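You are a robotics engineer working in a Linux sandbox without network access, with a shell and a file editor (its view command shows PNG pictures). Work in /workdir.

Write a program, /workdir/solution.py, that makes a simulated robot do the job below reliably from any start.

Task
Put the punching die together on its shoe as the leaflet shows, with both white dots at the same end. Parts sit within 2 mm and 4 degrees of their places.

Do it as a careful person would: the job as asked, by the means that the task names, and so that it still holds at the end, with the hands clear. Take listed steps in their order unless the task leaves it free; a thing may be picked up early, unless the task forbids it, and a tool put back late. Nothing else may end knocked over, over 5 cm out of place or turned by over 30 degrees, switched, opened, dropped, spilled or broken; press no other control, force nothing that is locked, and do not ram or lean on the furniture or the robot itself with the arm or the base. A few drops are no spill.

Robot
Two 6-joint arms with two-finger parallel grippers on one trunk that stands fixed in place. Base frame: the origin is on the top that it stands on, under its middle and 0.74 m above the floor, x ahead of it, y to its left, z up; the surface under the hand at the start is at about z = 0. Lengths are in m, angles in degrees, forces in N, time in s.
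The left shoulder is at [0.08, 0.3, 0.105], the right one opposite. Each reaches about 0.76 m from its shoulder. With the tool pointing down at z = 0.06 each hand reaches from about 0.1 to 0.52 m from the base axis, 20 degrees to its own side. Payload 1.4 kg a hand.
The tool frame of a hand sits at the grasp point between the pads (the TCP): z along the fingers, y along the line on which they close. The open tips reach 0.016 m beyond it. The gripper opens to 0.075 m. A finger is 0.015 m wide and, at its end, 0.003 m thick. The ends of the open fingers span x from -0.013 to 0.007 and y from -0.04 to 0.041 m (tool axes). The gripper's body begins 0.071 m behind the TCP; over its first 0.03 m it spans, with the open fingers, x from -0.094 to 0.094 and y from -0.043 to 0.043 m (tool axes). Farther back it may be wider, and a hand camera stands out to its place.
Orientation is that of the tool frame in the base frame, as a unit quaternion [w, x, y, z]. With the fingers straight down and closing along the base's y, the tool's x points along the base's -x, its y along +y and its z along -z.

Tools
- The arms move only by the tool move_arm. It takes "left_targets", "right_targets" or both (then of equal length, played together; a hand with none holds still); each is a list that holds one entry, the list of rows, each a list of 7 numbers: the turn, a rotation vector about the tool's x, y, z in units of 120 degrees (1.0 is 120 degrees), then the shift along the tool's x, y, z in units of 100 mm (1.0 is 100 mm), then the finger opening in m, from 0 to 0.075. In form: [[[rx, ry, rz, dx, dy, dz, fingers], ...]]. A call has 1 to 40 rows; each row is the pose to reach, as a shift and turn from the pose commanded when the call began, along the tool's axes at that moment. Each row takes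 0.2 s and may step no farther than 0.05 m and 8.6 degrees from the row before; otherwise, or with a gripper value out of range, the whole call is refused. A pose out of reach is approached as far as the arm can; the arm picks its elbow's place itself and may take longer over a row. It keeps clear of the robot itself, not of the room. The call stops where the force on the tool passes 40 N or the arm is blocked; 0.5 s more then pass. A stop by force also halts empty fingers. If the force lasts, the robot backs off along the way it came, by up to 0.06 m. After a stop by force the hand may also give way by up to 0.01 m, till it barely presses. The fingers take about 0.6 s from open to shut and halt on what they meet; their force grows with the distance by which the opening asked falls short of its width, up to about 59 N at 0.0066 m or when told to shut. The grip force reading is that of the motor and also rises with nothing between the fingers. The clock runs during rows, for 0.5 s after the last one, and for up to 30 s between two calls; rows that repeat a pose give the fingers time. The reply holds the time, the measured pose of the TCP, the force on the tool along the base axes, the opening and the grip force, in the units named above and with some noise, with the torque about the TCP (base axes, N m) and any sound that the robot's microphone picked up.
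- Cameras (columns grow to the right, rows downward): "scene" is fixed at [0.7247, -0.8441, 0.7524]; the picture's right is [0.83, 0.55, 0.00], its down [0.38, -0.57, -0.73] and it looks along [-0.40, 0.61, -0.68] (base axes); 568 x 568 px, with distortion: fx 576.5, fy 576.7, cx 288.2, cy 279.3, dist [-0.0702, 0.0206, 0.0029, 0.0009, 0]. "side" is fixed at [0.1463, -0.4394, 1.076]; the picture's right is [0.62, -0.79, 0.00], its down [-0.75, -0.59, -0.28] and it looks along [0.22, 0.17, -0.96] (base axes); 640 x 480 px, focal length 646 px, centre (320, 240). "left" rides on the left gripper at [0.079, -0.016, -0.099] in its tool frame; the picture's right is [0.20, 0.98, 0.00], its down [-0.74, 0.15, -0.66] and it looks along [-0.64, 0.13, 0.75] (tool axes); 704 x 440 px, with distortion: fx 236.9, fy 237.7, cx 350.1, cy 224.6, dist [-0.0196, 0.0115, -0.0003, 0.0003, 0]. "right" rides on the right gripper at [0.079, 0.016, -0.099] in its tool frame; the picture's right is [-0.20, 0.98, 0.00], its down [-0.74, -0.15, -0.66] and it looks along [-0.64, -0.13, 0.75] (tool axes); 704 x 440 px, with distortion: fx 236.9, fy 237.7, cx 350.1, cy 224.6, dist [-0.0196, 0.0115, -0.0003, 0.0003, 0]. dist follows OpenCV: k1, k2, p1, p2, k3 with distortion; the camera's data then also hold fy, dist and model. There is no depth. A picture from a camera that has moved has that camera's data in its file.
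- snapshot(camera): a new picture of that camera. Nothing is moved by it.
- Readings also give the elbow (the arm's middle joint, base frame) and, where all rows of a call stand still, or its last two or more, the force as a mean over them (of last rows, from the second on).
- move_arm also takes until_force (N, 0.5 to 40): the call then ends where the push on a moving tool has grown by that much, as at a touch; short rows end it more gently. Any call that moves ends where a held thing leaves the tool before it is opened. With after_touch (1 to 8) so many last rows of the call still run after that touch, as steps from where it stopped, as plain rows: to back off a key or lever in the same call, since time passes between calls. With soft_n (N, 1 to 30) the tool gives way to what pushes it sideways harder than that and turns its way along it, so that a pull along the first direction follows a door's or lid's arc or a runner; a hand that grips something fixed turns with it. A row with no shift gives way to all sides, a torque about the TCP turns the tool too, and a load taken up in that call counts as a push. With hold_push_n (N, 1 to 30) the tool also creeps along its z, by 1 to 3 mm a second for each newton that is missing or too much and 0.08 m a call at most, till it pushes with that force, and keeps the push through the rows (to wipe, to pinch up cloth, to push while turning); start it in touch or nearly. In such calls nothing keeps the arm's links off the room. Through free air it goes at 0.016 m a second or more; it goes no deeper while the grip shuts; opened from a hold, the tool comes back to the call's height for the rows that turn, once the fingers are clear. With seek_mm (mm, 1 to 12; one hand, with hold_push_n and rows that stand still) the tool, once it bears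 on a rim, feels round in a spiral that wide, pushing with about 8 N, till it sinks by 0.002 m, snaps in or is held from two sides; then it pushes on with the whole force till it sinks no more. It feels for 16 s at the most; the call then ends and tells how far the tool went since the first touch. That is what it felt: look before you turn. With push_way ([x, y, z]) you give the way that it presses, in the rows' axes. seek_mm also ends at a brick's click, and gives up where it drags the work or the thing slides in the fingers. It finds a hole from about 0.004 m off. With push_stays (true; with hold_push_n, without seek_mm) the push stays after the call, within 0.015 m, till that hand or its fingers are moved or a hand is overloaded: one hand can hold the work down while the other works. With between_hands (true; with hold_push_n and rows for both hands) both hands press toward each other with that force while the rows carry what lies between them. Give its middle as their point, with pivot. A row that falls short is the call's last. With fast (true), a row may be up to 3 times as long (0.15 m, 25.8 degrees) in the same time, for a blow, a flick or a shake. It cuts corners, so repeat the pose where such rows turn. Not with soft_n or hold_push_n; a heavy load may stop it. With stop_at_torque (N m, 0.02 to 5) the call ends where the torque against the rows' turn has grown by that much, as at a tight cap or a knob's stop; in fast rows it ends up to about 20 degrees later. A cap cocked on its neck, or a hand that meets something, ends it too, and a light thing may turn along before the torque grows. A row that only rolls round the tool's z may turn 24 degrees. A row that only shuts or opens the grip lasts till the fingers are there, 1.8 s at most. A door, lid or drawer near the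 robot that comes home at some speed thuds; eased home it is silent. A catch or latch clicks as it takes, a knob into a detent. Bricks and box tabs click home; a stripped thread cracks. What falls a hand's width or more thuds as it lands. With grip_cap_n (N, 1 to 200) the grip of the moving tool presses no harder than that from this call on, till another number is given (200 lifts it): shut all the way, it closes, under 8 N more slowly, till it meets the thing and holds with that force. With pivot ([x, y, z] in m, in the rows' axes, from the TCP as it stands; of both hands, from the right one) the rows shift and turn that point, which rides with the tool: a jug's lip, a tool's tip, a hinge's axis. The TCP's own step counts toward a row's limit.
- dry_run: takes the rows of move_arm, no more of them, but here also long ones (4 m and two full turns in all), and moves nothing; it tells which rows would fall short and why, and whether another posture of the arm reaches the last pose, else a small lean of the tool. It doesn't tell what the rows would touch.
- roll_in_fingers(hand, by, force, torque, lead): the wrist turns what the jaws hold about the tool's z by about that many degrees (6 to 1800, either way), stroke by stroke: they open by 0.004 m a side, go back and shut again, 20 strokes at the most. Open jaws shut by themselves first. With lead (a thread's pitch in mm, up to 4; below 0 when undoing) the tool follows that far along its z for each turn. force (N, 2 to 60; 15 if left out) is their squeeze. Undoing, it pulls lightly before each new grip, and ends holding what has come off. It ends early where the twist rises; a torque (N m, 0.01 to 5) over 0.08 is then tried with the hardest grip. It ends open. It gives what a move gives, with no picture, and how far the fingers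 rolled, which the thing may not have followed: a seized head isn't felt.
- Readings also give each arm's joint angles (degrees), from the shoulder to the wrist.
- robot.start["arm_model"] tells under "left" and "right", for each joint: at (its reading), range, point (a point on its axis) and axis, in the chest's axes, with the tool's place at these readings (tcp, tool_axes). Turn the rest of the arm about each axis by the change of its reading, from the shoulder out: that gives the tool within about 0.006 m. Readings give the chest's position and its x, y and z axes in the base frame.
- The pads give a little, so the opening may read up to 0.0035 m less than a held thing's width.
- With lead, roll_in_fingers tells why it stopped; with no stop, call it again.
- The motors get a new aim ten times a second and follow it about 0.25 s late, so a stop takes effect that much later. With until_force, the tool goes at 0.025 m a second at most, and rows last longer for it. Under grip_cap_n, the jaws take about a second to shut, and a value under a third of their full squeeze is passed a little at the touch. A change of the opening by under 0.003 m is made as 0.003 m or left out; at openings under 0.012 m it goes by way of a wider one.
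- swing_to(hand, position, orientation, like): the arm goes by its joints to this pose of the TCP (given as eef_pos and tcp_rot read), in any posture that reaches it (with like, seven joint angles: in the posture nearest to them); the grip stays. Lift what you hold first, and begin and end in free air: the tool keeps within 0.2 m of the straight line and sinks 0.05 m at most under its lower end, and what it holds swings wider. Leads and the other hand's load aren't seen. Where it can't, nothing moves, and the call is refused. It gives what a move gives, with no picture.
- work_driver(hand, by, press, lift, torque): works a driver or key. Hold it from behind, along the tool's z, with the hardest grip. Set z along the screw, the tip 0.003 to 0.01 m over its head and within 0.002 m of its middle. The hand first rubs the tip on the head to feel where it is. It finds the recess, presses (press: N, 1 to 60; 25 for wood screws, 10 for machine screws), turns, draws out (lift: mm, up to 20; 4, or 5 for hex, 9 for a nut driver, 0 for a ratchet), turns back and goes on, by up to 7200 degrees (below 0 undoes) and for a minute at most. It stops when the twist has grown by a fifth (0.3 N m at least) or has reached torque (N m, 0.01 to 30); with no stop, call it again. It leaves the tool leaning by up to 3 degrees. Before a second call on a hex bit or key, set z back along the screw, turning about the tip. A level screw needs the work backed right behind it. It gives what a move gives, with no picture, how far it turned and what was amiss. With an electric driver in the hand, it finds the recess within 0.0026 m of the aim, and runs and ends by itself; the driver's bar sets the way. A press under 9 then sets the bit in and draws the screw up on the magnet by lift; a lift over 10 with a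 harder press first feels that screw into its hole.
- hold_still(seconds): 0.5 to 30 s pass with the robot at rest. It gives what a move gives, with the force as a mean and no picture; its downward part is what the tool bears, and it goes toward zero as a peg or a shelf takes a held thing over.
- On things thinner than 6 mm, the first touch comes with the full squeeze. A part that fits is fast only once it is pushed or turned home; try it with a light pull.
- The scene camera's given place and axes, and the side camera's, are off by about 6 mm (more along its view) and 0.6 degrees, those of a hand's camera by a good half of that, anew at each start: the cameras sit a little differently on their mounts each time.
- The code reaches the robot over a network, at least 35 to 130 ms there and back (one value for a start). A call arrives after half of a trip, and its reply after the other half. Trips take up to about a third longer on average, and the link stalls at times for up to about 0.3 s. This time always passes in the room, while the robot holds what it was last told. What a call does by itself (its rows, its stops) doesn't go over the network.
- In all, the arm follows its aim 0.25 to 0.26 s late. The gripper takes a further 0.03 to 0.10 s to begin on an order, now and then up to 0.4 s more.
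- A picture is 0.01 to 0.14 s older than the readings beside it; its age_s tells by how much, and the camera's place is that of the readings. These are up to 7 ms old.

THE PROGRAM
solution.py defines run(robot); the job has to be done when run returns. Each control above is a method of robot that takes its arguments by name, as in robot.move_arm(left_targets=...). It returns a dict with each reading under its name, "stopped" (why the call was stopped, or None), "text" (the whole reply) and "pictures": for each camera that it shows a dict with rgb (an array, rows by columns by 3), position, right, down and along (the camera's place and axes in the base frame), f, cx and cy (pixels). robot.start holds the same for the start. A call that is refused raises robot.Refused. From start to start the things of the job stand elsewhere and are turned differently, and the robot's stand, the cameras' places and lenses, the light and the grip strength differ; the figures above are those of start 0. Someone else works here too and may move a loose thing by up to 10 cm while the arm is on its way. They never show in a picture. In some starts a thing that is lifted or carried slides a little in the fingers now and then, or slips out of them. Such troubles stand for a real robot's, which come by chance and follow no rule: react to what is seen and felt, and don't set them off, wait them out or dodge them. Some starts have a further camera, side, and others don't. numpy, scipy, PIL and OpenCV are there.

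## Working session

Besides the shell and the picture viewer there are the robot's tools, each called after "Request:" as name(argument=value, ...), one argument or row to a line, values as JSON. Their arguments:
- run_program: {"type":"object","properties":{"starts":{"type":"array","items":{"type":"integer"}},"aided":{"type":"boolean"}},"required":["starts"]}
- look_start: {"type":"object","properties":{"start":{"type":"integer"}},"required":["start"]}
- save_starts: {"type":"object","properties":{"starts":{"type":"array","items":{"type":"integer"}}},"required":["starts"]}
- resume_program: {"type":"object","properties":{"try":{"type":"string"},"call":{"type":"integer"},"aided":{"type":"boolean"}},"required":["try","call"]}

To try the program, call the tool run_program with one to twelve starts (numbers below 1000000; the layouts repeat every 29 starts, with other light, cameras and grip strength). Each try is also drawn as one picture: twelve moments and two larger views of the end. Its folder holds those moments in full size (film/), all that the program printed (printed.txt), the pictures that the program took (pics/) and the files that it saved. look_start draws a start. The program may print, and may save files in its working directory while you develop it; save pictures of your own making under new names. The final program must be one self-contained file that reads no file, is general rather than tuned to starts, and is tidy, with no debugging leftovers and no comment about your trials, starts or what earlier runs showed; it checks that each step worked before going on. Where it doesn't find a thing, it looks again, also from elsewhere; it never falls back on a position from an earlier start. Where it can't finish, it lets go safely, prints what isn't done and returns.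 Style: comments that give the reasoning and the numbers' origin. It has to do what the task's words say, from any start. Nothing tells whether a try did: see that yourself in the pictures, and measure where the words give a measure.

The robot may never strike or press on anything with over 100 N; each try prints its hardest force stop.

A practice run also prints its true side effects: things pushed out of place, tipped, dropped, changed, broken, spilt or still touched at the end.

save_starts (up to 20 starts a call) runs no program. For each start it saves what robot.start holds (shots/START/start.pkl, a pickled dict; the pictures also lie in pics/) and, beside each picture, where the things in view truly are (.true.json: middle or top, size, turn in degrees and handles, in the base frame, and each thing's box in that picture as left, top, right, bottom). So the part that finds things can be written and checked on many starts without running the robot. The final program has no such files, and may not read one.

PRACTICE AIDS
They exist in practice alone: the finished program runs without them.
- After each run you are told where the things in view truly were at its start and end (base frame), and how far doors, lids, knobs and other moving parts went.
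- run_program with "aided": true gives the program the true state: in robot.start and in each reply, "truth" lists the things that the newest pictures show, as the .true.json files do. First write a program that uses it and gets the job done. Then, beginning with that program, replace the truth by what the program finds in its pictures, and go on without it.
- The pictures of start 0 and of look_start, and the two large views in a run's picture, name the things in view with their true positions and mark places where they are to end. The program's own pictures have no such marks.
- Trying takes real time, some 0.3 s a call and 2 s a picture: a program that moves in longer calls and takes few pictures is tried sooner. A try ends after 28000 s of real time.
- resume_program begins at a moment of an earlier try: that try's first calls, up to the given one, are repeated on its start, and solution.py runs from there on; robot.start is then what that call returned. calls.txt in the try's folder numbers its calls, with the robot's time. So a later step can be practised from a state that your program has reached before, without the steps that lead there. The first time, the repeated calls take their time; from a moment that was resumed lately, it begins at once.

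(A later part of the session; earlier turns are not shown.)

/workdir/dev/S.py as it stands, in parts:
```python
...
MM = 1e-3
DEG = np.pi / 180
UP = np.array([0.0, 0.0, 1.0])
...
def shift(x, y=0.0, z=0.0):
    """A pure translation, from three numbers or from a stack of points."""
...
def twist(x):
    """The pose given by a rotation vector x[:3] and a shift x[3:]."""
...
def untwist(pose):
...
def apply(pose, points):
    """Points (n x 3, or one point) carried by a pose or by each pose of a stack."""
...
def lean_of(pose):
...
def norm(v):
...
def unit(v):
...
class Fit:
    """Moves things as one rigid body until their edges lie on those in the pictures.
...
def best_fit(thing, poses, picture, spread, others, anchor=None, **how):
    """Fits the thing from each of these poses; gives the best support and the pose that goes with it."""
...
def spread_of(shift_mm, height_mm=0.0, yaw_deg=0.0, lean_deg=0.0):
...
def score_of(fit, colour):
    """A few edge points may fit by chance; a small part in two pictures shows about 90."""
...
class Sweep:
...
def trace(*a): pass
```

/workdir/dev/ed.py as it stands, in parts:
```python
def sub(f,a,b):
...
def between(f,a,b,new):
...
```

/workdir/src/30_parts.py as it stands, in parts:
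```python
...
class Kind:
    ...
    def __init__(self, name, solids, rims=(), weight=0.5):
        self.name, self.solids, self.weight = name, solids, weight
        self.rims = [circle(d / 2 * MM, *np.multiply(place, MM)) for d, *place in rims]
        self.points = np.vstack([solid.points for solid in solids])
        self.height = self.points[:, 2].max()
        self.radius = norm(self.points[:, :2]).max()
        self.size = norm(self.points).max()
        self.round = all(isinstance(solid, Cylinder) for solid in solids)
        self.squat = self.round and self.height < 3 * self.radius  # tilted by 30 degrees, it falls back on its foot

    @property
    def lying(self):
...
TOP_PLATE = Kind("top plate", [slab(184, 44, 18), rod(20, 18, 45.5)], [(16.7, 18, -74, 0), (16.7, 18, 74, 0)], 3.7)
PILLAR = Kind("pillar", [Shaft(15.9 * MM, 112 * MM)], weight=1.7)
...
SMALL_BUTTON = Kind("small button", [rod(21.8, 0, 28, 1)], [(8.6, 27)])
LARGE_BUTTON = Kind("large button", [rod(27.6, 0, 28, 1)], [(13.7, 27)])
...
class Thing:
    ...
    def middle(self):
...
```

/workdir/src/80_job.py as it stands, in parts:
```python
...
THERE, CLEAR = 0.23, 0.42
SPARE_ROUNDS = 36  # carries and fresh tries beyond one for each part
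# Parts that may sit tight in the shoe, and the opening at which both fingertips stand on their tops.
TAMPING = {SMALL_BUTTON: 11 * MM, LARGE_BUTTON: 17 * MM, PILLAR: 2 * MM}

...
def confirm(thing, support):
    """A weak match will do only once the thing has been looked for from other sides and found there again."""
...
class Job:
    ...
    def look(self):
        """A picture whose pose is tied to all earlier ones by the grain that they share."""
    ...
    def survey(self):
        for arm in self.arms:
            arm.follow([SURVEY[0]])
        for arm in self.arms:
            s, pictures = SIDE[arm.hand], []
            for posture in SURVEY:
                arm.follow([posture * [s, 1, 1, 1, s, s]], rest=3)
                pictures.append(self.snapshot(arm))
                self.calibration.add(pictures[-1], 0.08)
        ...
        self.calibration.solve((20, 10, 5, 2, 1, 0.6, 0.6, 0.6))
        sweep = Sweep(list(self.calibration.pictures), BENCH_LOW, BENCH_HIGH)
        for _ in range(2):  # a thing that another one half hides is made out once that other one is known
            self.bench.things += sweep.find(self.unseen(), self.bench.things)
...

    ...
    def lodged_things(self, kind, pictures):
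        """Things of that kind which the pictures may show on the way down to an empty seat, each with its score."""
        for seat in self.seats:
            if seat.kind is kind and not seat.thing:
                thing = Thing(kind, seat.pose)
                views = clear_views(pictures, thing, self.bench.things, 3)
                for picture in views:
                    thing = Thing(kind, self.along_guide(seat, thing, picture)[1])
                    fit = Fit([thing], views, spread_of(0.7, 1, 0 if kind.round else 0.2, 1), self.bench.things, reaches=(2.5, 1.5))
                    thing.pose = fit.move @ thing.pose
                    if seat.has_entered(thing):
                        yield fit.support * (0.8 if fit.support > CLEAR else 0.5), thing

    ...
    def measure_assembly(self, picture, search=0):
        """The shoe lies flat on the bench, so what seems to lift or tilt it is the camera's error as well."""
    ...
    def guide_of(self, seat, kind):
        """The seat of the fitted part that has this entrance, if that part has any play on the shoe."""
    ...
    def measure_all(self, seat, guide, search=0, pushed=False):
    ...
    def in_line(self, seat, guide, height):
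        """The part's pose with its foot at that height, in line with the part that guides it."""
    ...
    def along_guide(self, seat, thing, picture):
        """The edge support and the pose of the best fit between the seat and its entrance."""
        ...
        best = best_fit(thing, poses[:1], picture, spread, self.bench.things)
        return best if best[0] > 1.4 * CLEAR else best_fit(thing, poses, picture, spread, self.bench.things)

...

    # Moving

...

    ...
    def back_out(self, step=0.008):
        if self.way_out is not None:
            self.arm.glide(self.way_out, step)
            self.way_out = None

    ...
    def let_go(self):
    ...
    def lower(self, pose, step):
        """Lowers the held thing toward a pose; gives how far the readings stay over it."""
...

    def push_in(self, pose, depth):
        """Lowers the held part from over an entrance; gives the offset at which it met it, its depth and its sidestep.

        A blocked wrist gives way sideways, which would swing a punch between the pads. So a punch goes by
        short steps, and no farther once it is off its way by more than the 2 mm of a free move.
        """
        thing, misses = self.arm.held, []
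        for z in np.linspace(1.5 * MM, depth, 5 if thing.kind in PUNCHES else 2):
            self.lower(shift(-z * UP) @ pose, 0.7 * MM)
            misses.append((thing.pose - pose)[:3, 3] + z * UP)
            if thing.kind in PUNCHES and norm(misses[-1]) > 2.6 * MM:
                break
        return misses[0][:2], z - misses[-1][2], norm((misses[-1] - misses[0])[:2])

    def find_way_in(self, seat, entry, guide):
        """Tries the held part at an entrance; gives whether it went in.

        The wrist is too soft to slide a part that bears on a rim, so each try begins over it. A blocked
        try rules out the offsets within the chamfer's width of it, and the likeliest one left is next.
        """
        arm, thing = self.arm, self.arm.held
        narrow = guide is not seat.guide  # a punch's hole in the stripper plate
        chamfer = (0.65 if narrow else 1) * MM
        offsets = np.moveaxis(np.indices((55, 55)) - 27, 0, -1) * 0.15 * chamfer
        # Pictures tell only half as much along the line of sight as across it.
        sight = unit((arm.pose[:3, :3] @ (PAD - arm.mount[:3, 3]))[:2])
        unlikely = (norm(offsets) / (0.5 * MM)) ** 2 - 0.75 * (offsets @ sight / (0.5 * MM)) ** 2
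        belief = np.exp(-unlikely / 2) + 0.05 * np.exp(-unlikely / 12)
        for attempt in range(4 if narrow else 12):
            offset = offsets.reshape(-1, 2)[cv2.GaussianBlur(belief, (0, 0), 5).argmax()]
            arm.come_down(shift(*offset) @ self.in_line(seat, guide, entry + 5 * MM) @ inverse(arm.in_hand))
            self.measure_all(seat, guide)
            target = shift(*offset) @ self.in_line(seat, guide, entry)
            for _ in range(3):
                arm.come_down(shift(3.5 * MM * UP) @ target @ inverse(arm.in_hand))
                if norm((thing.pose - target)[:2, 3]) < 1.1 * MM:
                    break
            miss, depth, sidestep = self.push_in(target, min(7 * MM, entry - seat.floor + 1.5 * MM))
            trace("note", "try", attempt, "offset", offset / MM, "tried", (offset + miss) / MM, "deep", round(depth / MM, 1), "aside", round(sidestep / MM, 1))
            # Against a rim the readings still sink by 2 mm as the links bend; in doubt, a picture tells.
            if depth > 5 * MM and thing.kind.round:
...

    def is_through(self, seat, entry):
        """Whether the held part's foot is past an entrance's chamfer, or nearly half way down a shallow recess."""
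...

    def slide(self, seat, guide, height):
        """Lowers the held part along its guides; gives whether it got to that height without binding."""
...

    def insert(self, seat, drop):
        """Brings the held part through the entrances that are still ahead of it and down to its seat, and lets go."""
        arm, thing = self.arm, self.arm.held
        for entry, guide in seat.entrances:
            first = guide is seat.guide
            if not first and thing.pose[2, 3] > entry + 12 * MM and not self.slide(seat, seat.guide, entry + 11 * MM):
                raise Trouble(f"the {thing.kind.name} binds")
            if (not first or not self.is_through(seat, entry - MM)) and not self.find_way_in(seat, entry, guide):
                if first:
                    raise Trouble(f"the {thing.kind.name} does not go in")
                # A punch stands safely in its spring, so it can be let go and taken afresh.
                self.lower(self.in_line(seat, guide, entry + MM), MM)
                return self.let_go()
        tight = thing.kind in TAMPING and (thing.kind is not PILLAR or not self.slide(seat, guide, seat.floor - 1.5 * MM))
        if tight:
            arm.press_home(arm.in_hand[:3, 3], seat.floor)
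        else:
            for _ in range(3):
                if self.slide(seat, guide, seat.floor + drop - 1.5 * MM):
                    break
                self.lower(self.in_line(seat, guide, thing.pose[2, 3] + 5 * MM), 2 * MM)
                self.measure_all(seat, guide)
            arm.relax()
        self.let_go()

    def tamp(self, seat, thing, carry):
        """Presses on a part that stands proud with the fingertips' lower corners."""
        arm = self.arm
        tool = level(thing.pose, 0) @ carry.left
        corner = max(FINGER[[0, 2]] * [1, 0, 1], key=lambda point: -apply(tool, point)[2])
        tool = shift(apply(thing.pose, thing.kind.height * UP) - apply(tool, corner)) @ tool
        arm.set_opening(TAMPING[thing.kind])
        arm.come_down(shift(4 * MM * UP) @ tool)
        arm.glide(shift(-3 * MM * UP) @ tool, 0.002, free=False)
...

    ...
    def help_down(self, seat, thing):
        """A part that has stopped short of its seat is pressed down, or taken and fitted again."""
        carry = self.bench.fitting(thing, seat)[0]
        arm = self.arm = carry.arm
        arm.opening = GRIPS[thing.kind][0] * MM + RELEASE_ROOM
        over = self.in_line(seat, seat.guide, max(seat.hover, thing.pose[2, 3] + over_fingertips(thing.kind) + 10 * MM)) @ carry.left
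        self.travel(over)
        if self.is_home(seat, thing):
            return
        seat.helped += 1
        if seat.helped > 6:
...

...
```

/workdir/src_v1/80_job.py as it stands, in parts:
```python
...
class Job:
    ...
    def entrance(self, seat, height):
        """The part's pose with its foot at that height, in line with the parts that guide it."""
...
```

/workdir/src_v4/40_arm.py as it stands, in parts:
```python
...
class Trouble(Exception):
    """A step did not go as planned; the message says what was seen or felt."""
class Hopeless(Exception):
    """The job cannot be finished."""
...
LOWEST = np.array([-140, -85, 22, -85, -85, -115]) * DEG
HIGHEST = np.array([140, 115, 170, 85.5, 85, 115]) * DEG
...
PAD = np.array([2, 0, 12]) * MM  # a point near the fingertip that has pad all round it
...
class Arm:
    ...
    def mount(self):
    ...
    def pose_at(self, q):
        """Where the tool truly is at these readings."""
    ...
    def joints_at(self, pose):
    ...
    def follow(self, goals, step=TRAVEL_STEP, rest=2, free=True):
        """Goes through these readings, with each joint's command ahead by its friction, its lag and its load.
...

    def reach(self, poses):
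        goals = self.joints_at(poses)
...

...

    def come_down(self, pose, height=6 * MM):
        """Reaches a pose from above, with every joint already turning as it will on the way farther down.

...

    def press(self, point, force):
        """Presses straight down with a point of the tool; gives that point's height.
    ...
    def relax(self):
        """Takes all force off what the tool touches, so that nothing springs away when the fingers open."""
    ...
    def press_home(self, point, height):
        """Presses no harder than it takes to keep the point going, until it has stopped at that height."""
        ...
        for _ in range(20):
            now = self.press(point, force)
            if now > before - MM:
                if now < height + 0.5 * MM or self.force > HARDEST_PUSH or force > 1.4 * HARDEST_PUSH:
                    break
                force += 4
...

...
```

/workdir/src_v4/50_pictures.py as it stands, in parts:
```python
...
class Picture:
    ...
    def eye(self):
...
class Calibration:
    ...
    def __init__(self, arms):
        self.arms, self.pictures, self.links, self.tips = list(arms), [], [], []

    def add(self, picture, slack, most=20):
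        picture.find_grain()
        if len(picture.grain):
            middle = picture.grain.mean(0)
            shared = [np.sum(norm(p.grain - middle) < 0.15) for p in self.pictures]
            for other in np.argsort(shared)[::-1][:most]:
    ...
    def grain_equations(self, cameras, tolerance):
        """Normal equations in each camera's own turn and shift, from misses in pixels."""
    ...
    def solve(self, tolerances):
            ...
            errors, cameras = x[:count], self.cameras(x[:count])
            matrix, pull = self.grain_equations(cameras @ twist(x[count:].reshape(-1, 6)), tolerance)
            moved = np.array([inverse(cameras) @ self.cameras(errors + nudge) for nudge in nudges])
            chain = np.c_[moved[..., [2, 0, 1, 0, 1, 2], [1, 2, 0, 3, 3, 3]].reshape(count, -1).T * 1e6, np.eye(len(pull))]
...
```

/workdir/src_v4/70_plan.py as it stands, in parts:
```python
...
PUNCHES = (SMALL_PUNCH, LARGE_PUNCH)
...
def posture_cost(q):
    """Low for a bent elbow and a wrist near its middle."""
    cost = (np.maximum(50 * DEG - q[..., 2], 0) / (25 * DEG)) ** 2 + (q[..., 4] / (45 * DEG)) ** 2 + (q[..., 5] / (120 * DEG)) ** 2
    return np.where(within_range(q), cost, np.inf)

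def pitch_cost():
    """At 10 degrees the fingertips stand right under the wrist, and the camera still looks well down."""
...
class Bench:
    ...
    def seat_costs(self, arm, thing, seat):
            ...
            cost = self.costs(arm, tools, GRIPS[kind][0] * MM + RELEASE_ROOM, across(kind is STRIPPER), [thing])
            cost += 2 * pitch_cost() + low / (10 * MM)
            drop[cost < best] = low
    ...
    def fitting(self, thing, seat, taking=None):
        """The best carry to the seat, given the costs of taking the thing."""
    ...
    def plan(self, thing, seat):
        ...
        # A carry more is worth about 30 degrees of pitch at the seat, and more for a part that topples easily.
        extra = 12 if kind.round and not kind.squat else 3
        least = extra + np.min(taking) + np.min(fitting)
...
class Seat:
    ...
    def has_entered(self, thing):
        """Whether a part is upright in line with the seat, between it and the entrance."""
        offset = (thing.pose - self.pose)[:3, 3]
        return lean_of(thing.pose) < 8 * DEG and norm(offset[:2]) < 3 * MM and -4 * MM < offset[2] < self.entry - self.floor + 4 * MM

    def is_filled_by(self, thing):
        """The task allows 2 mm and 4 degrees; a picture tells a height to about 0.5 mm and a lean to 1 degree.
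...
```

```bash
cd /workdir/dev
cat > x2.py <<'EOF'
from ed import *
# arm
between('src/40_arm.py','''    def reach(self, poses):''','''    def come_down''','''    def reach(self, poses, partly=False):
        """The readings for these poses; with partly, for as many of them as come before the first one out of reach."""
        goals = self.joints_at(poses)
        good = ((goals > LOWEST - 2 * DEG) & (goals < HIGHEST + 2 * DEG)).all(-1)
        if partly:
            return goals[np.cumprod(good) > 0]
        if not good.all():
            raise Trouble(f"out of the {self.hand} arm's reach")
        return goals

    def glide(self, pose, step=0.012, rest=2, free=True, partly=False):
        """Goes straight to a pose close by, by that step a row."""
        start = self.pose_at(self.goal)
        move = untwist(inverse(start) @ pose)
        shares = np.linspace(0, 1, int(norm(move[3:]) / step) + 2)[1:]
        goals = self.reach(start @ twist(shares[:, None] * move), partly)
        if len(goals):
            self.follow(goals, 2 * step, rest, free)
        trace("steer", self, pose, free)

''')
sub('src/40_arm.py','''            now = self.press(point, force)
''','''            now = self.press(point, force)
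            if now < height - 3 * MM:  # there is nothing under it
                break
''')
sub('src/80_job.py','self.arm.glide(self.way_out, step)','self.arm.glide(self.way_out, step, partly=True)')
# gauge
sub('src/50_pictures.py','''        self.arms, self.pictures, self.links, self.tips = list(arms), [], [], []
''','''        self.arms, self.pictures, self.links, self.tips = list(arms), [], [], []
        self.pins = []

    def pin(self):
        """Keeps the pictures so far where they are; later ones might else shift the frame under what has been found."""
        self.pins = [picture.eye[:2].copy() for picture in self.pictures]
''')
sub('src/50_pictures.py','''            matrix, pull = self.grain_equations(cameras @ twist(x[count:].reshape(-1, 6)), tolerance)
''','''            poses = cameras @ twist(x[count:].reshape(-1, 6))
            matrix, pull = self.grain_equations(poses, tolerance)
            for i, (pose, pin) in enumerate(zip(poses, self.pins)):
                own_shift, slopes = slice(6 * i + 3, 6 * i + 6), pose[:2, :3] / (2 * MM)
                matrix[own_shift, own_shift] += slopes.T @ slopes
                pull[own_shift] += slopes.T @ (pose[:2, 3] - pin) / (2 * MM)
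''')
sub('src/80_job.py','''        sweep = Sweep(list(self.calibration.pictures)''','''        self.calibration.pin()
        sweep = Sweep(list(self.calibration.pictures)''')
# plan
sub('src/70_plan.py','''    """Low for a bent elbow and a wrist near its middle."""
    cost = (np.maximum(50 * DEG - q[..., 2], 0) / (25 * DEG)) ** 2 + (q[..., 4] / (45 * DEG)) ** 2 + (q[..., 5] / (120 * DEG)) ** 2
''','''    """Low for a bent elbow and a wrist near its middle. With the elbow at 34 degrees, 8 mm of reach are left."""
    cost = sum((np.maximum(least * DEG - q[..., 2], 0) / (scale * DEG)) ** 2 for least, scale in ((50, 25), (34, 5)))
    cost = cost + (q[..., 4] / (45 * DEG)) ** 2 + (q[..., 5] / (120 * DEG)) ** 2
''')
sub('src/70_plan.py','cost += 2 * pitch_cost() + low','cost += 4 * pitch_cost() + low')
sub('src/70_plan.py','''        """Whether a part is upright in line with the seat, between it and the entrance."""''','''        """Whether a part is in line with the seat, between it and the entrance. On a rim, it leans by 9 degrees at most."""''')
sub('src/70_plan.py','lean_of(thing.pose) < 8 * DEG','lean_of(thing.pose) < 11 * DEG')
sub('src/30_parts.py','''  # tilted by 30 degrees, it falls back on its foot
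''','''  # tilted by 30 degrees, it falls back on its foot
        self.slender = self.round and not self.squat
''')
sub('src/70_plan.py','extra = 12 if kind.round and not kind.squat else 3','extra = 12 if kind.slender else 3')
# job
sub('src/80_job.py','''# Parts that may sit tight in the shoe, and the opening at which both fingertips stand on their tops.
TAMPING = {SMALL_BUTTON: 11 * MM, LARGE_BUTTON: 17 * MM, PILLAR: 2 * MM}''','''# The buttons are push fits. At these openings both fingertips stand on their tops.
TAMPING = {SMALL_BUTTON: 11 * MM, LARGE_BUTTON: 17 * MM}''')
sub('src/80_job.py','yield fit.support * (0.8 if fit.support > CLEAR else 0.5), thing','yield score_of(fit, 0.6 if fit.support > CLEAR else 0.25), thing')
sub('src/80_job.py','''        for seat in self.seats:
            if seat.kind is thing.kind and seat.is_filled_by(thing):
                seat.thing = thing

''','\n')
between('src/80_job.py','''        return best if best[0] > 1.4 * CLEAR''','''    # Moving''','''        if best[0] > 1.4 * CLEAR:
            return best
        best = best_fit(thing, poses, picture, spread, self.bench.things)
        if thing.kind.squat and seat.guide is not PILLAR:  # it may lean on the entrance's rim
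            on_rim = [self.in_line(seat, seat.guide, seat.entry - 1.5 * MM)]
            leaning = best_fit(thing, on_rim, picture, spread_of(1, 1.5, 0, 5), self.bench.things, reaches=(6, 4, 2.5, 1.5))
            if leaning[0] > best[0] + 0.12:
                return leaning
        return best

    def measure_seated(self, seat, thing):
        """Finds the part at its seat or over it. Springs and punches stand loose, so they are checked on as well."""
        picture = self.look()
        self.measure_assembly(picture)
        support, pose = self.along_guide(seat, thing, picture)
        trace("note", "proud", round((pose[2, 3] - seat.floor) / MM, 1), "lean", round(lean_of(pose) / DEG, 1), "support", round(support, 2))
        entered = seat.has_entered(Thing(thing.kind, pose))
        if entered and support > THERE:
            thing.pose = pose
        for other in self.assembly:
            if other.kind.round and other.pose[2, 3] > 30 * MM and not other.doubted and thing.kind is not TOP_PLATE:
                fit = Fit([other], [picture], spread_of(0.7, 0.5, 0, 1), self.bench.things, reaches=(2.5, 1.5))
                trace("fit", "earlier", other, fit)
                if fit.count > 30 and fit.support < THERE:
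                    self.lost.append(other)
        confirm(thing, support * entered)

''')
between('src/80_job.py','''    def push_in(self''','''    def is_through''','''    def push_in(self, pose, depth):
        """Lowers the held part from over an entrance; gives the offset at which it met it, and how deep it got.

        A blocked wrist gives way sideways, which would swing a slender part between the pads. So that goes by
        short steps, and no farther once it is off its way by more than the 2 mm of a free move.
        """
        thing, misses = self.arm.held, []
        for z in np.linspace(1.5 * MM, depth, 5 if thing.kind.slender else 2):
            self.lower(shift(-z * UP) @ pose, 0.7 * MM)
            misses.append((thing.pose - pose)[:3, 3] + z * UP)
            if thing.kind.slender and norm(misses[-1]) > 2.6 * MM and z - misses[-1][2] < 3.3 * MM:
                break
        trace("note", "aside", round(norm((misses[-1] - misses[0])[:2]) / MM, 1))
        return misses[0][:2], z - misses[-1][2]

    def find_way_in(self, seat, entry, guide):
        """Tries the held part at an entrance; gives whether it went in.

        The wrist is too soft to slide a part that bears on a rim, so each try begins over it. A blocked
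        try rules out the offsets within the chamfer's width of it, and the likeliest one left is next.
        """
        arm, thing, first_hold = self.arm, self.arm.held, self.arm.in_hand
        narrow = guide is not seat.guide  # a punch's hole in the stripper plate, which one try in three finds
        chamfer = (0.65 if narrow else 1) * MM
        offsets = np.moveaxis(np.indices((55, 55)) - 27, 0, -1) * 0.15 * chamfer
        # Pictures tell only half as much along the line of sight as across it.
        sight = unit((arm.pose[:3, :3] @ (PAD - arm.mount[:3, 3]))[:2])
        unlikely = (norm(offsets) / (0.5 * MM)) ** 2 - 0.75 * (offsets @ sight / (0.5 * MM)) ** 2
        belief = np.exp(-unlikely / 2) + 0.05 * np.exp(-unlikely / 12)
        for attempt in range(18 if narrow else 12):
            offset = offsets.reshape(-1, 2)[cv2.GaussianBlur(belief, (0, 0), 5).argmax()]
            arm.come_down(shift(*offset) @ self.in_line(seat, guide, entry + 5 * MM) @ inverse(arm.in_hand))
            self.measure_all(seat, guide, pushed=attempt > 0)
            if lean_of(inverse(first_hold) @ arm.in_hand) > 10 * DEG:  # the plan has no room for the hand to make up for that
                return False
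            self.way_out = self.in_line(seat, seat.guide, seat.hover) @ inverse(arm.in_hand)
            target = shift(*offset) @ self.in_line(seat, guide, entry)
            for _ in range(3):
                arm.come_down(shift(3.5 * MM * UP) @ target @ inverse(arm.in_hand))
                if norm((thing.pose - target)[:2, 3]) < 1.4 * MM:
                    break
            miss, depth = self.push_in(target, min(7 * MM, entry - seat.floor + 1.5 * MM))
            trace("note", "try", attempt, "offset", offset / MM, "tried", (offset + miss) / MM, "deep", round(depth / MM, 1))
            # Against a rim the readings still sink by 2 mm as the links bend; in doubt, a picture tells.
            if depth > 5 * MM and thing.kind.round:
                return True
            if thing.kind not in PUNCHES:
                self.measure_all(seat, guide, pushed=True)
                trace("note", "depth", (entry - apply(thing.pose, seat.feet)[:, 2]) / MM, "off", (apply(thing.pose, seat.feet) - apply(self.in_line(seat, guide, entry), seat.feet))[:, :2].ravel() / MM)
                if self.is_through(seat, entry):
                    return True
            belief *= 1 - 0.9 * np.exp(-(norm(offsets - offset - miss) / chamfer) ** 4)
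        return False

''')
between('src/80_job.py','''    def insert(self''','''    def tamp''','''    def insert(self, seat, drop):
        """Brings the held part through the entrances that are still ahead of it and down to its seat, and lets go.

        A part that will not go in is taken out again: let go on a rim, it might topple.
        """
        arm, thing = self.arm, self.arm.held
        for entry, guide in seat.entrances:
            first = guide is seat.guide
            if not first and thing.pose[2, 3] > entry + 12 * MM and not self.slide(seat, seat.guide, entry + 11 * MM):
                raise Trouble(f"the {thing.kind.name} binds")
            if not (first and self.is_through(seat, entry - MM)) and not self.find_way_in(seat, entry, guide):
                raise Trouble(f"the {thing.kind.name} does not go in")
        if thing.kind in TAMPING:
            arm.press_home(arm.in_hand[:3, 3], seat.floor)
        elif thing.kind is PILLAR:
            self.slide(seat, guide, seat.floor - 1.5 * MM)
            arm.relax()
            self.measure_all(seat, guide, pushed=True)
            trace("note", "pillar", (thing.pose - seat.pose)[:3, 3] / MM, round(lean_of(thing.pose) / DEG, 1))
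            if not (seat.has_entered(thing) and self.is_through(seat, entry - 4 * MM)):
                raise Trouble("the pillar is not in its hole")
            if thing.pose[2, 3] > seat.floor + 3 * MM:
                arm.press_home(arm.in_hand[:3, 3], seat.floor)
        else:
            for _ in range(3):
                if self.slide(seat, guide, seat.floor + drop - 1.5 * MM):
                    break
                self.lower(self.in_line(seat, guide, thing.pose[2, 3] + 5 * MM), 2 * MM)
                self.measure_all(seat, guide, pushed=True)
            arm.relax()
        self.let_go()

''')
sub('src/80_job.py','''        carry = self.bench.fitting(thing, seat)[0]
        arm = self.arm = carry.arm
''','''        carry = self.bench.fitting(thing, seat)[0]
        if not np.isfinite(carry.cost):  # later parts are in the way, so the pictures of the search have to do
            if not seat.is_filled_by(thing):
                raise Hopeless(f"the {thing.kind.name} is not home and cannot be reached")
            seat.thing = thing
            return
        arm = self.arm = carry.arm
''')
sub('src/80_job.py','''                for seat in self.seats:
                    if seat.thing in self.lost:
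                        seat.thing = None
''','''                for seat in self.seats:
                    # A punch falls with its spring.
                    fallen = seat.kind in PUNCHES and not self.guide_of(seat, seat.guide)
                    if fallen and seat.thing and seat.thing not in self.lost:
                        self.lost.insert(0, seat.thing)
                    if seat.thing in self.lost:
                        seat.thing = None
''')
EOF
python3 x2.py; cd ..; ./go.sh none 0; for r in runs/02[234]*; do echo $r $(tail -1 $r/calls.txt | cut -c1-60) $(tail -2 $r/printed.txt | tr '\n' ' ' | cut -c1-90); done; cd dev; (python3 p1.py $(seq 0 2 28) > /tmp/pa.txt & python3 p1.py $(seq 1 2 28) > /tmp/pb.txt; wait; sort -n /tmp/pa.txt /tmp/pb.txt | sed 's/drag([^)]*)/D/g')
```

```text
runs/022_start34 77 176.1 s move_arm calls 77 real 180
runs/022_start40 95 228.4 s move_arm calls 95 real 232
runs/022_start43 122 276.1 s move_arm calls 122 real 274
runs/022_start56 127 290.5 s snapshot calls 127 real 281
runs/023_start301 115 255.9 s move_arm Not done: there is no way to bring the large button to its place calls 115 real 253
runs/023_start302 442 855.2 s move_arm calls 442 real 1158
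runs/023_start303 173 320.4 s move_arm calls 173 real 363
runs/023_start304 728 2150.2 s snapshot
runs/023_start305 550 1346.8 s move_arm Not done: there is no way to bring the small punch to its place calls 550 real 1679
runs/023_start306 460 891.7 s move_arm calls 460 real 1222
runs/024_start324 182 323.7 s move_arm Not done: there is no way to bring the pillar to its place calls 182 real 367
runs/024_start326 278 554.9 s move_arm Not done: there is no way to bring the pillar to its place calls 278 real 642
runs/024_start330 537 1056.8 s move_arm calls 537 real 1343
runs/024_start332 470 861.9 s move_arm calls 470 real 1218
runs/024_start333 294 436.0 s move_arm While leaving: out of the left arm's reach calls 294 real 514
runs/024_start334 237 415.0 s move_arm Not done: there is no way to bring the pillar to its place calls 237 real 488
runs/024_start339 698 1385.9 s move_arm calls 698 real 1854
runs/024_start340 435 832.2 s move_arm calls 435 real 1091
runs/024_start341 477 1012.6 s move_arm Not done: there is no way to bring the small punch to its place calls 477 real 1304
runs/024_start344 575 1067.5 s move_arm calls 575 real 1559
0 11s  SB:r15 LB:r20 P:r20 P:r30 C:r20+8 C:r30 SP:r35 RS:r15 YS:r20 SP:r20 LP:r25 TP:r30
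1 25s  SB:r10 LB:r35>r10 P:r10 P:r10 C:r15+8 C:r15+8 SP:l5>r5 RS:r10 YS:r10 SP:r10 LP:r10 TP:r30
2 29s  SB:r10 LB:r10 P:r10 P:r10 C:r15+8 C:r20+8 SP:r10 RS:r10 YS:r5 SP:r10 LP:r10 TP:r55>r15
3 17s  SB:r10 LB:r10 P:r10 P:r10 C:r15+8 C:r15+8 SP:l30 RS:r10 YS:r25 SP:r10 LP:r10 TP:r10
4 26s  SB:r10 LB:r10 P:r10 P:r10 C:r15+8 C:r15+8 SP:l5>r10 RS:r35>r10 YS:r15 SP:r10 LP:r0 TP:r15
5 29s  SB:l10 LB:l10 P:l25 P:l20 C:l10+12 C:l15+8 SP:Dl30 RS:l10 YS:l10 SP:l10 LP:l10 TP:l20
6 19s  SB:r15 LB:r10 P:r10 P:r10 C:r15+8 C:r35 SP:l5>r10 RS:r10 YS:r10 SP:r10 LP:r10 TP:r25
7 27s  SB:l10 LB:l10 P:l25 P:l20 C:l15+8 C:r-15 SP:Dl30 RS:l10 YS:l10 SP:l10 LP:l10 TP:l15
8 11s  SB:l10 LB:l10 P:l10 P:l10 C:l15+8 C:l15+8 SP:l5 RS:l10 YS:l10 SP:l10 LP:l10 TP:l15
9 20s  SB:r10 LB:r45>r10 P:r10 P:r20 C:r15+8 C:r20+8 SP:l5>r25 RS:r40>r10 YS:r10 SP:r15 LP:r15 TP:r20
10 16s  SB:l15 LB:r15 P:l10 P:l10 C:l15+8 C:l15+8 SP:l5 RS:r20 YS:l10 SP:l5 LP:l0 TP:l25
11 37s  SB:r10 LB:Dr45>r10 P:r15 P:r10 C:r15+8 C:r15+8 SP:l5>r10 RS:r20 YS:r10 SP:r10 LP:r5 TP:r30
12 23s  SB:r10 LB:r10 P:r15 P:r10 C:r15+8 C:r30 SP:l10>r5 RS:r10 YS:r40>r10 SP:r10 LP:r10 TP:r15
13 28s  SB:l10 LB:l10 P:l25 P:l20 C:l15+8 C:l15+8 SP:Dl30 RS:l10 YS:l10 SP:l10 LP:l10 TP:l10
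14 30s  SB:l10 LB:l10 P:l25 P:l20 C:l15+8 C:l15+8 SP:Dl30 RS:l10 YS:l10 SP:l25 LP:l10 TP:l15
15 22s  SB:r10 LB:r10 P:r10 P:r10 C:r15+8 C:r45>r15+8 SP:r10 RS:r10 YS:r10 SP:r40 LP:r10 TP:r20
16 23s  SB:l10 LB:l10 P:l10 P:l10 C:l15+8 C:r20+8 SP:l5 RS:l10 YS:l10 SP:l10 LP:l-5 TP:r10>l10
17 25s  SB:r10 LB:r10 P:r15 P:r10 C:r15+8 C:r15+8 SP:r20 RS:r10 YS:r15 SP:r10 LP:r10 TP:r45>r15
18 25s  SB:l10 LB:l10 P:l25 P:l20 C:l0+8 C:l15+8 SP:l20>l5 RS:l10 YS:l10 SP:l10 LP:l10 TP:l10
19 17s  SB:r10 LB:r10 P:r10 P:r10 C:r35 C:r15+8 SP:r20 RS:r10 YS:r15 SP:r10 LP:r5 TP:r15
20 24s  SB:r15 LB:r10 P:r25 P:r15 C:r25+4 C:r15+8 SP:r-15+16 RS:r15 YS:r35>r10 SP:r20 LP:r15 TP:r45>r25
21 47s  SB:r10 LB:r10 P:r10 P:r15 C:r15+8 C:Dr45>r15+8 SP:r20 RS:r20 YS:r10 SP:r10 LP:r10 TP:r25
22 43s  SB:r10 LB:r20 P:r10 P:r10 C:r15+8 C:Dr25+4 SP:l5>r5 RS:r30 YS:r15 SP:r10 LP:r10 TP:r15
23 26s  SB:r10 LB:r10 P:r10 P:r10 C:r15+8 C:r15+8 SP:r5 RS:r25 YS:r15 SP:r10 LP:r10 TP:r50>r10
24 16s  SB:r50>r10 LB:r30 P:r20 P:r10 C:r35 C:r15+8 SP:r35 RS:r10 YS:r10 SP:r15 LP:r15 TP:r20
25 23s  SB:r10 LB:r55>r10 P:r10 P:r15 C:r30 C:r15+8 SP:l10>r10 RS:r20 YS:r10 SP:r-10 LP:r10 TP:r15
26 26s  SB:r10 LB:r10 P:r10 P:r10 C:l15+8 C:r15+8 SP:l15 RS:r10 YS:r40>r10 SP:r10 LP:r10 TP:r15
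27 36s  SB:r45>r10 LB:r25 P:r10 P:r15 C:r15+8 C:r15+8 SP:l5>r10 RS:r10 YS:Dr25 SP:r10 LP:r10 TP:r10
28 28s  SB:r10 LB:r10 P:r10 P:r15 C:r45>r15+8 C:r15+8 SP:r10 RS:r10 YS:r10 SP:r10 LP:r10 TP:r25
```

```bash
cd /workdir && ls && cat go.sh build.py && wc -l src/*
```

```text
build.py
dev
go.sh
lay.py
pics
runs
shots
solution.py
src
src_v1
src_v2
src_v3
src_v4
start0
tr.py
v
#!/bin/sh
# usage: go.sh [run dir name] [call] [until]  -> writes dev/cfg.json and builds with the dev hook
cd /workdir
printf '{"truth":%s,"resume":"/workdir/runs/%s/cp%03d.pkl","until":%s,"test":"%s"}\n' "${TRUTH:-0}" "$1" "${2:-0}" "${3:-99}" "$TEST" > dev/cfg.json
python3 build.py dev/hook.py $EXTRA
import glob,sys,re
# usage: build.py [extra dev file ...]; concatenates src/*.py (+ dev hooks) into solution.py. Without hooks the trace(...) lines are stripped.
code=''.join(open(f).read() for f in sorted(glob.glob('/workdir/src/*.py'))).rstrip()+'\n'
open('/workdir/dev/S.py','w').write(code+'\ndef trace(*a): pass\n')
if len(sys.argv)==1: code=re.sub(r'(?m)^ *trace\(.*\n','',code)
open('/workdir/solution.py','w').write(code+''.join('\n\n'+open(f).read() for f in sys.argv[1:]))
compile(open('/workdir/solution.py').read(),'solution.py','exec')
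   142 src/10_basics.py
    90 src/20_solids.py
   114 src/30_parts.py
   243 src/40_arm.py
   238 src/50_pictures.py
   192 src/60_fit.py
   224 src/65_find.py
   465 src/70_plan.py
   659 src/80_job.py
  2367 total
```

```bash
cd /workdir && cat dev/d1.py | head -60; cat dev/tries.py; cat dev/sum.sh; cat dev/tr.sh
```

```text
from sv import *
ALL=[LEAFLET,SHOE,STRIPPER,TOP_PLATE,RACK,PILLAR,PILLAR,COLLAR,COLLAR,SMALL_BUTTON,LARGE_BUTTON,RED_SPRING,YELLOW_SPRING,SMALL_PUNCH,LARGE_PUNCH]
import collections
TS=collections.defaultdict(list);FS=collections.defaultdict(list)
orig=Sweep.standing_things
def cand(self,*a):
    r=list(orig(self,*a));LOG.extend(r);return r
Sweep.standing_things=cand
for d in (sys.argv[1:] or DIRS):
    arms,P=cached(d);TT=true_things(lay(d));t0=time.time();LOG=[]
    TT+=[Thing(LEAFLET,standing(*t['centre'][:2],t['yaw']*DEG)) for t in truth(lay(d)) if t['name']=='leaflet']
    pl=sorted([t.pose for t in TT if t.kind is PILLAR],key=lambda T:T[:3,3]@T[:3,0]);TT.append(Thing(RACK,pl[0]@shift(.085,0,-.004)))
    F=Sweep(P,(-.1,-.75),(.9,.75)).find(list(ALL),[]);o=''
    def good(f): return any(t.kind is f.kind and norm(t.pose[:2,3]-f.pose[:2,3])<.016 and (f.kind.round or abs(wrap((yaw_of(t.pose)-yaw_of(f.pose))*(2 if f.kind in(RACK,TOP_PLATE) else 1)))<.08) for t in TT)
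    for s,f in LOG: (TS if good(f) else FS)[f.kind.name].append(s)
    left=list(ALL)
    for f in F:
        left.remove(f.kind)
        if not good(f): o+=f' BAD {f.kind.name} {f.pose[:2,3].round(3)} {np.degrees(yaw_of(f.pose)):.0f}'
    if o or left: print(d[-3:],round(time.time()-t0,1),o,'missing',[k.name for k in left])
    pickle.dump([(f.kind.name,f.pose) for f in F],open(d+'/found.pkl','wb'))
for k in dict.fromkeys(ALL): print(k.name.ljust(15),len(TS[k.name]),np.sort(TS[k.name])[:4],'false',np.sort(FS[k.name])[-4:])
import sys,glob,re,collections,numpy as np
R=collections.defaultdict(list)
for pre in sys.argv[1:]:
  for f in sorted(glob.glob('/workdir/runs/%s*/trace.txt'%pre)):
    kind=None;seq=[];out=[];pitch=0
    for l in open(f):
        m=re.search(r'PLAN (\w+ ?[a-z]*) -?\d+ at.*pitch (-?\d+)',l)
        if m: kind=m[1];pitch=m[2];out.append('| %s p%s:'%(kind.replace(' ','')[:9],pitch))
        m=re.search(r'try (\d+) ',l)
        if m:
            if m[1]=='0': out.append('1')
            else: out[-1]=str(int(m[1])+1)
        m=re.search(r' press (\d\d) ',l)
        if m and kind=='pillar' and out[-1][0]!='P': out.append('P')
        if 'TROUBLE' in l: out.append('T')
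    print(f.split('/')[-2][-3:],' '.join(out).replace(': ',':').replace('button','b').replace('small','s').replace('large','l').replace('| ','|'))
#!/bin/sh
# short view of a trace: the notable lines only ($2: more patterns)
grep -E "PLAN.*relay|note (slid|search|try [1-9]|try 0.*deep [0-4]\..*aside [2-9]|proud (-?[1-9]|.*lean [1-9]|.*support 0\.[0-3]))|STOPPED|SURVEY.*missing \[.[a-z]|Error|TROUBLE|truth.*tilt [1-9][0-9]$2" /workdir/runs/$1/trace.txt | sed 's/doubt.*//; s/\(\.[0-9][0-9]\)[0-9][0-9][0-9]*/\1/g; s/  */ /g; s/ note//' | cut -c1-140 | head -${N:-25}
#!/bin/sh
# usage: tr.sh START FROM TO  (compact trace)
awk -v a=$2 -v b=$3 '$1>=a && $1<=b' $(ls -d /workdir/runs/*_start$1 | tail -1)/trace.txt | grep -v " look \|fit assembly\|CHECKP${4:+\|$4}" | sed 's/doubt.*//; s/  */ /g; s/turn.*Fz/Fz/; s/lag.*//; s/ bias.*//; s/ note//; s/x \[-*0.0 -*0.0 -*0.0\]//; s/\(\.[0-9][0-9]\)[0-9][0-9]*/\1/g' | cut -c1-130
```

```bash
cd /workdir && ./go.sh none 0 && cd dev && time python3 d1.py 2>&1 | tail -30
```

```text
124 8.2  BAD leaflet [0.61 0.21] -94 missing []
leaflet         15 [0.23 0.27 0.27 0.28] false [0.24 0.25 0.26 0.36]
shoe            11 [0.59 0.59 0.63 0.64] false [0.29 0.3  0.31 0.33]
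stripper plate  11 [0.47 0.51 0.57 0.6 ] false [0.39 0.41 0.41 0.41]
top plate       11 [0.5  0.51 0.52 0.53] false [0.29 0.3  0.34 0.36]
rack            11 [0.32 0.35 0.36 0.37] false [0.19 0.19 0.2  0.2 ]
pillar          22 [0.29 0.31 0.33 0.33] false [0.11 0.13 0.15 0.18]
collar          26 [0.06 0.08 0.1  0.12] false [0.13 0.16 0.16 0.16]
small button    11 [0.39 0.46 0.48 0.51] false [0.32 0.32 0.37 0.42]
large button    11 [0.45 0.46 0.49 0.52] false [0.23 0.24 0.3  0.36]
red spring      13 [0.07 0.11 0.61 0.61] false [0.05 0.06 0.07]
yellow spring   19 [0.05 0.06 0.06 0.07] false [0.08 0.08 0.08 0.1 ]
small punch     11 [0.45 0.49 0.54 0.57] false [0.28 0.33 0.37 0.37]
large punch     11 [0.55 0.55 0.57 0.59] false [0.13 0.13 0.19 0.23]
real	1m30.447s
user	1m37.703s
sys	0m4.723s
```

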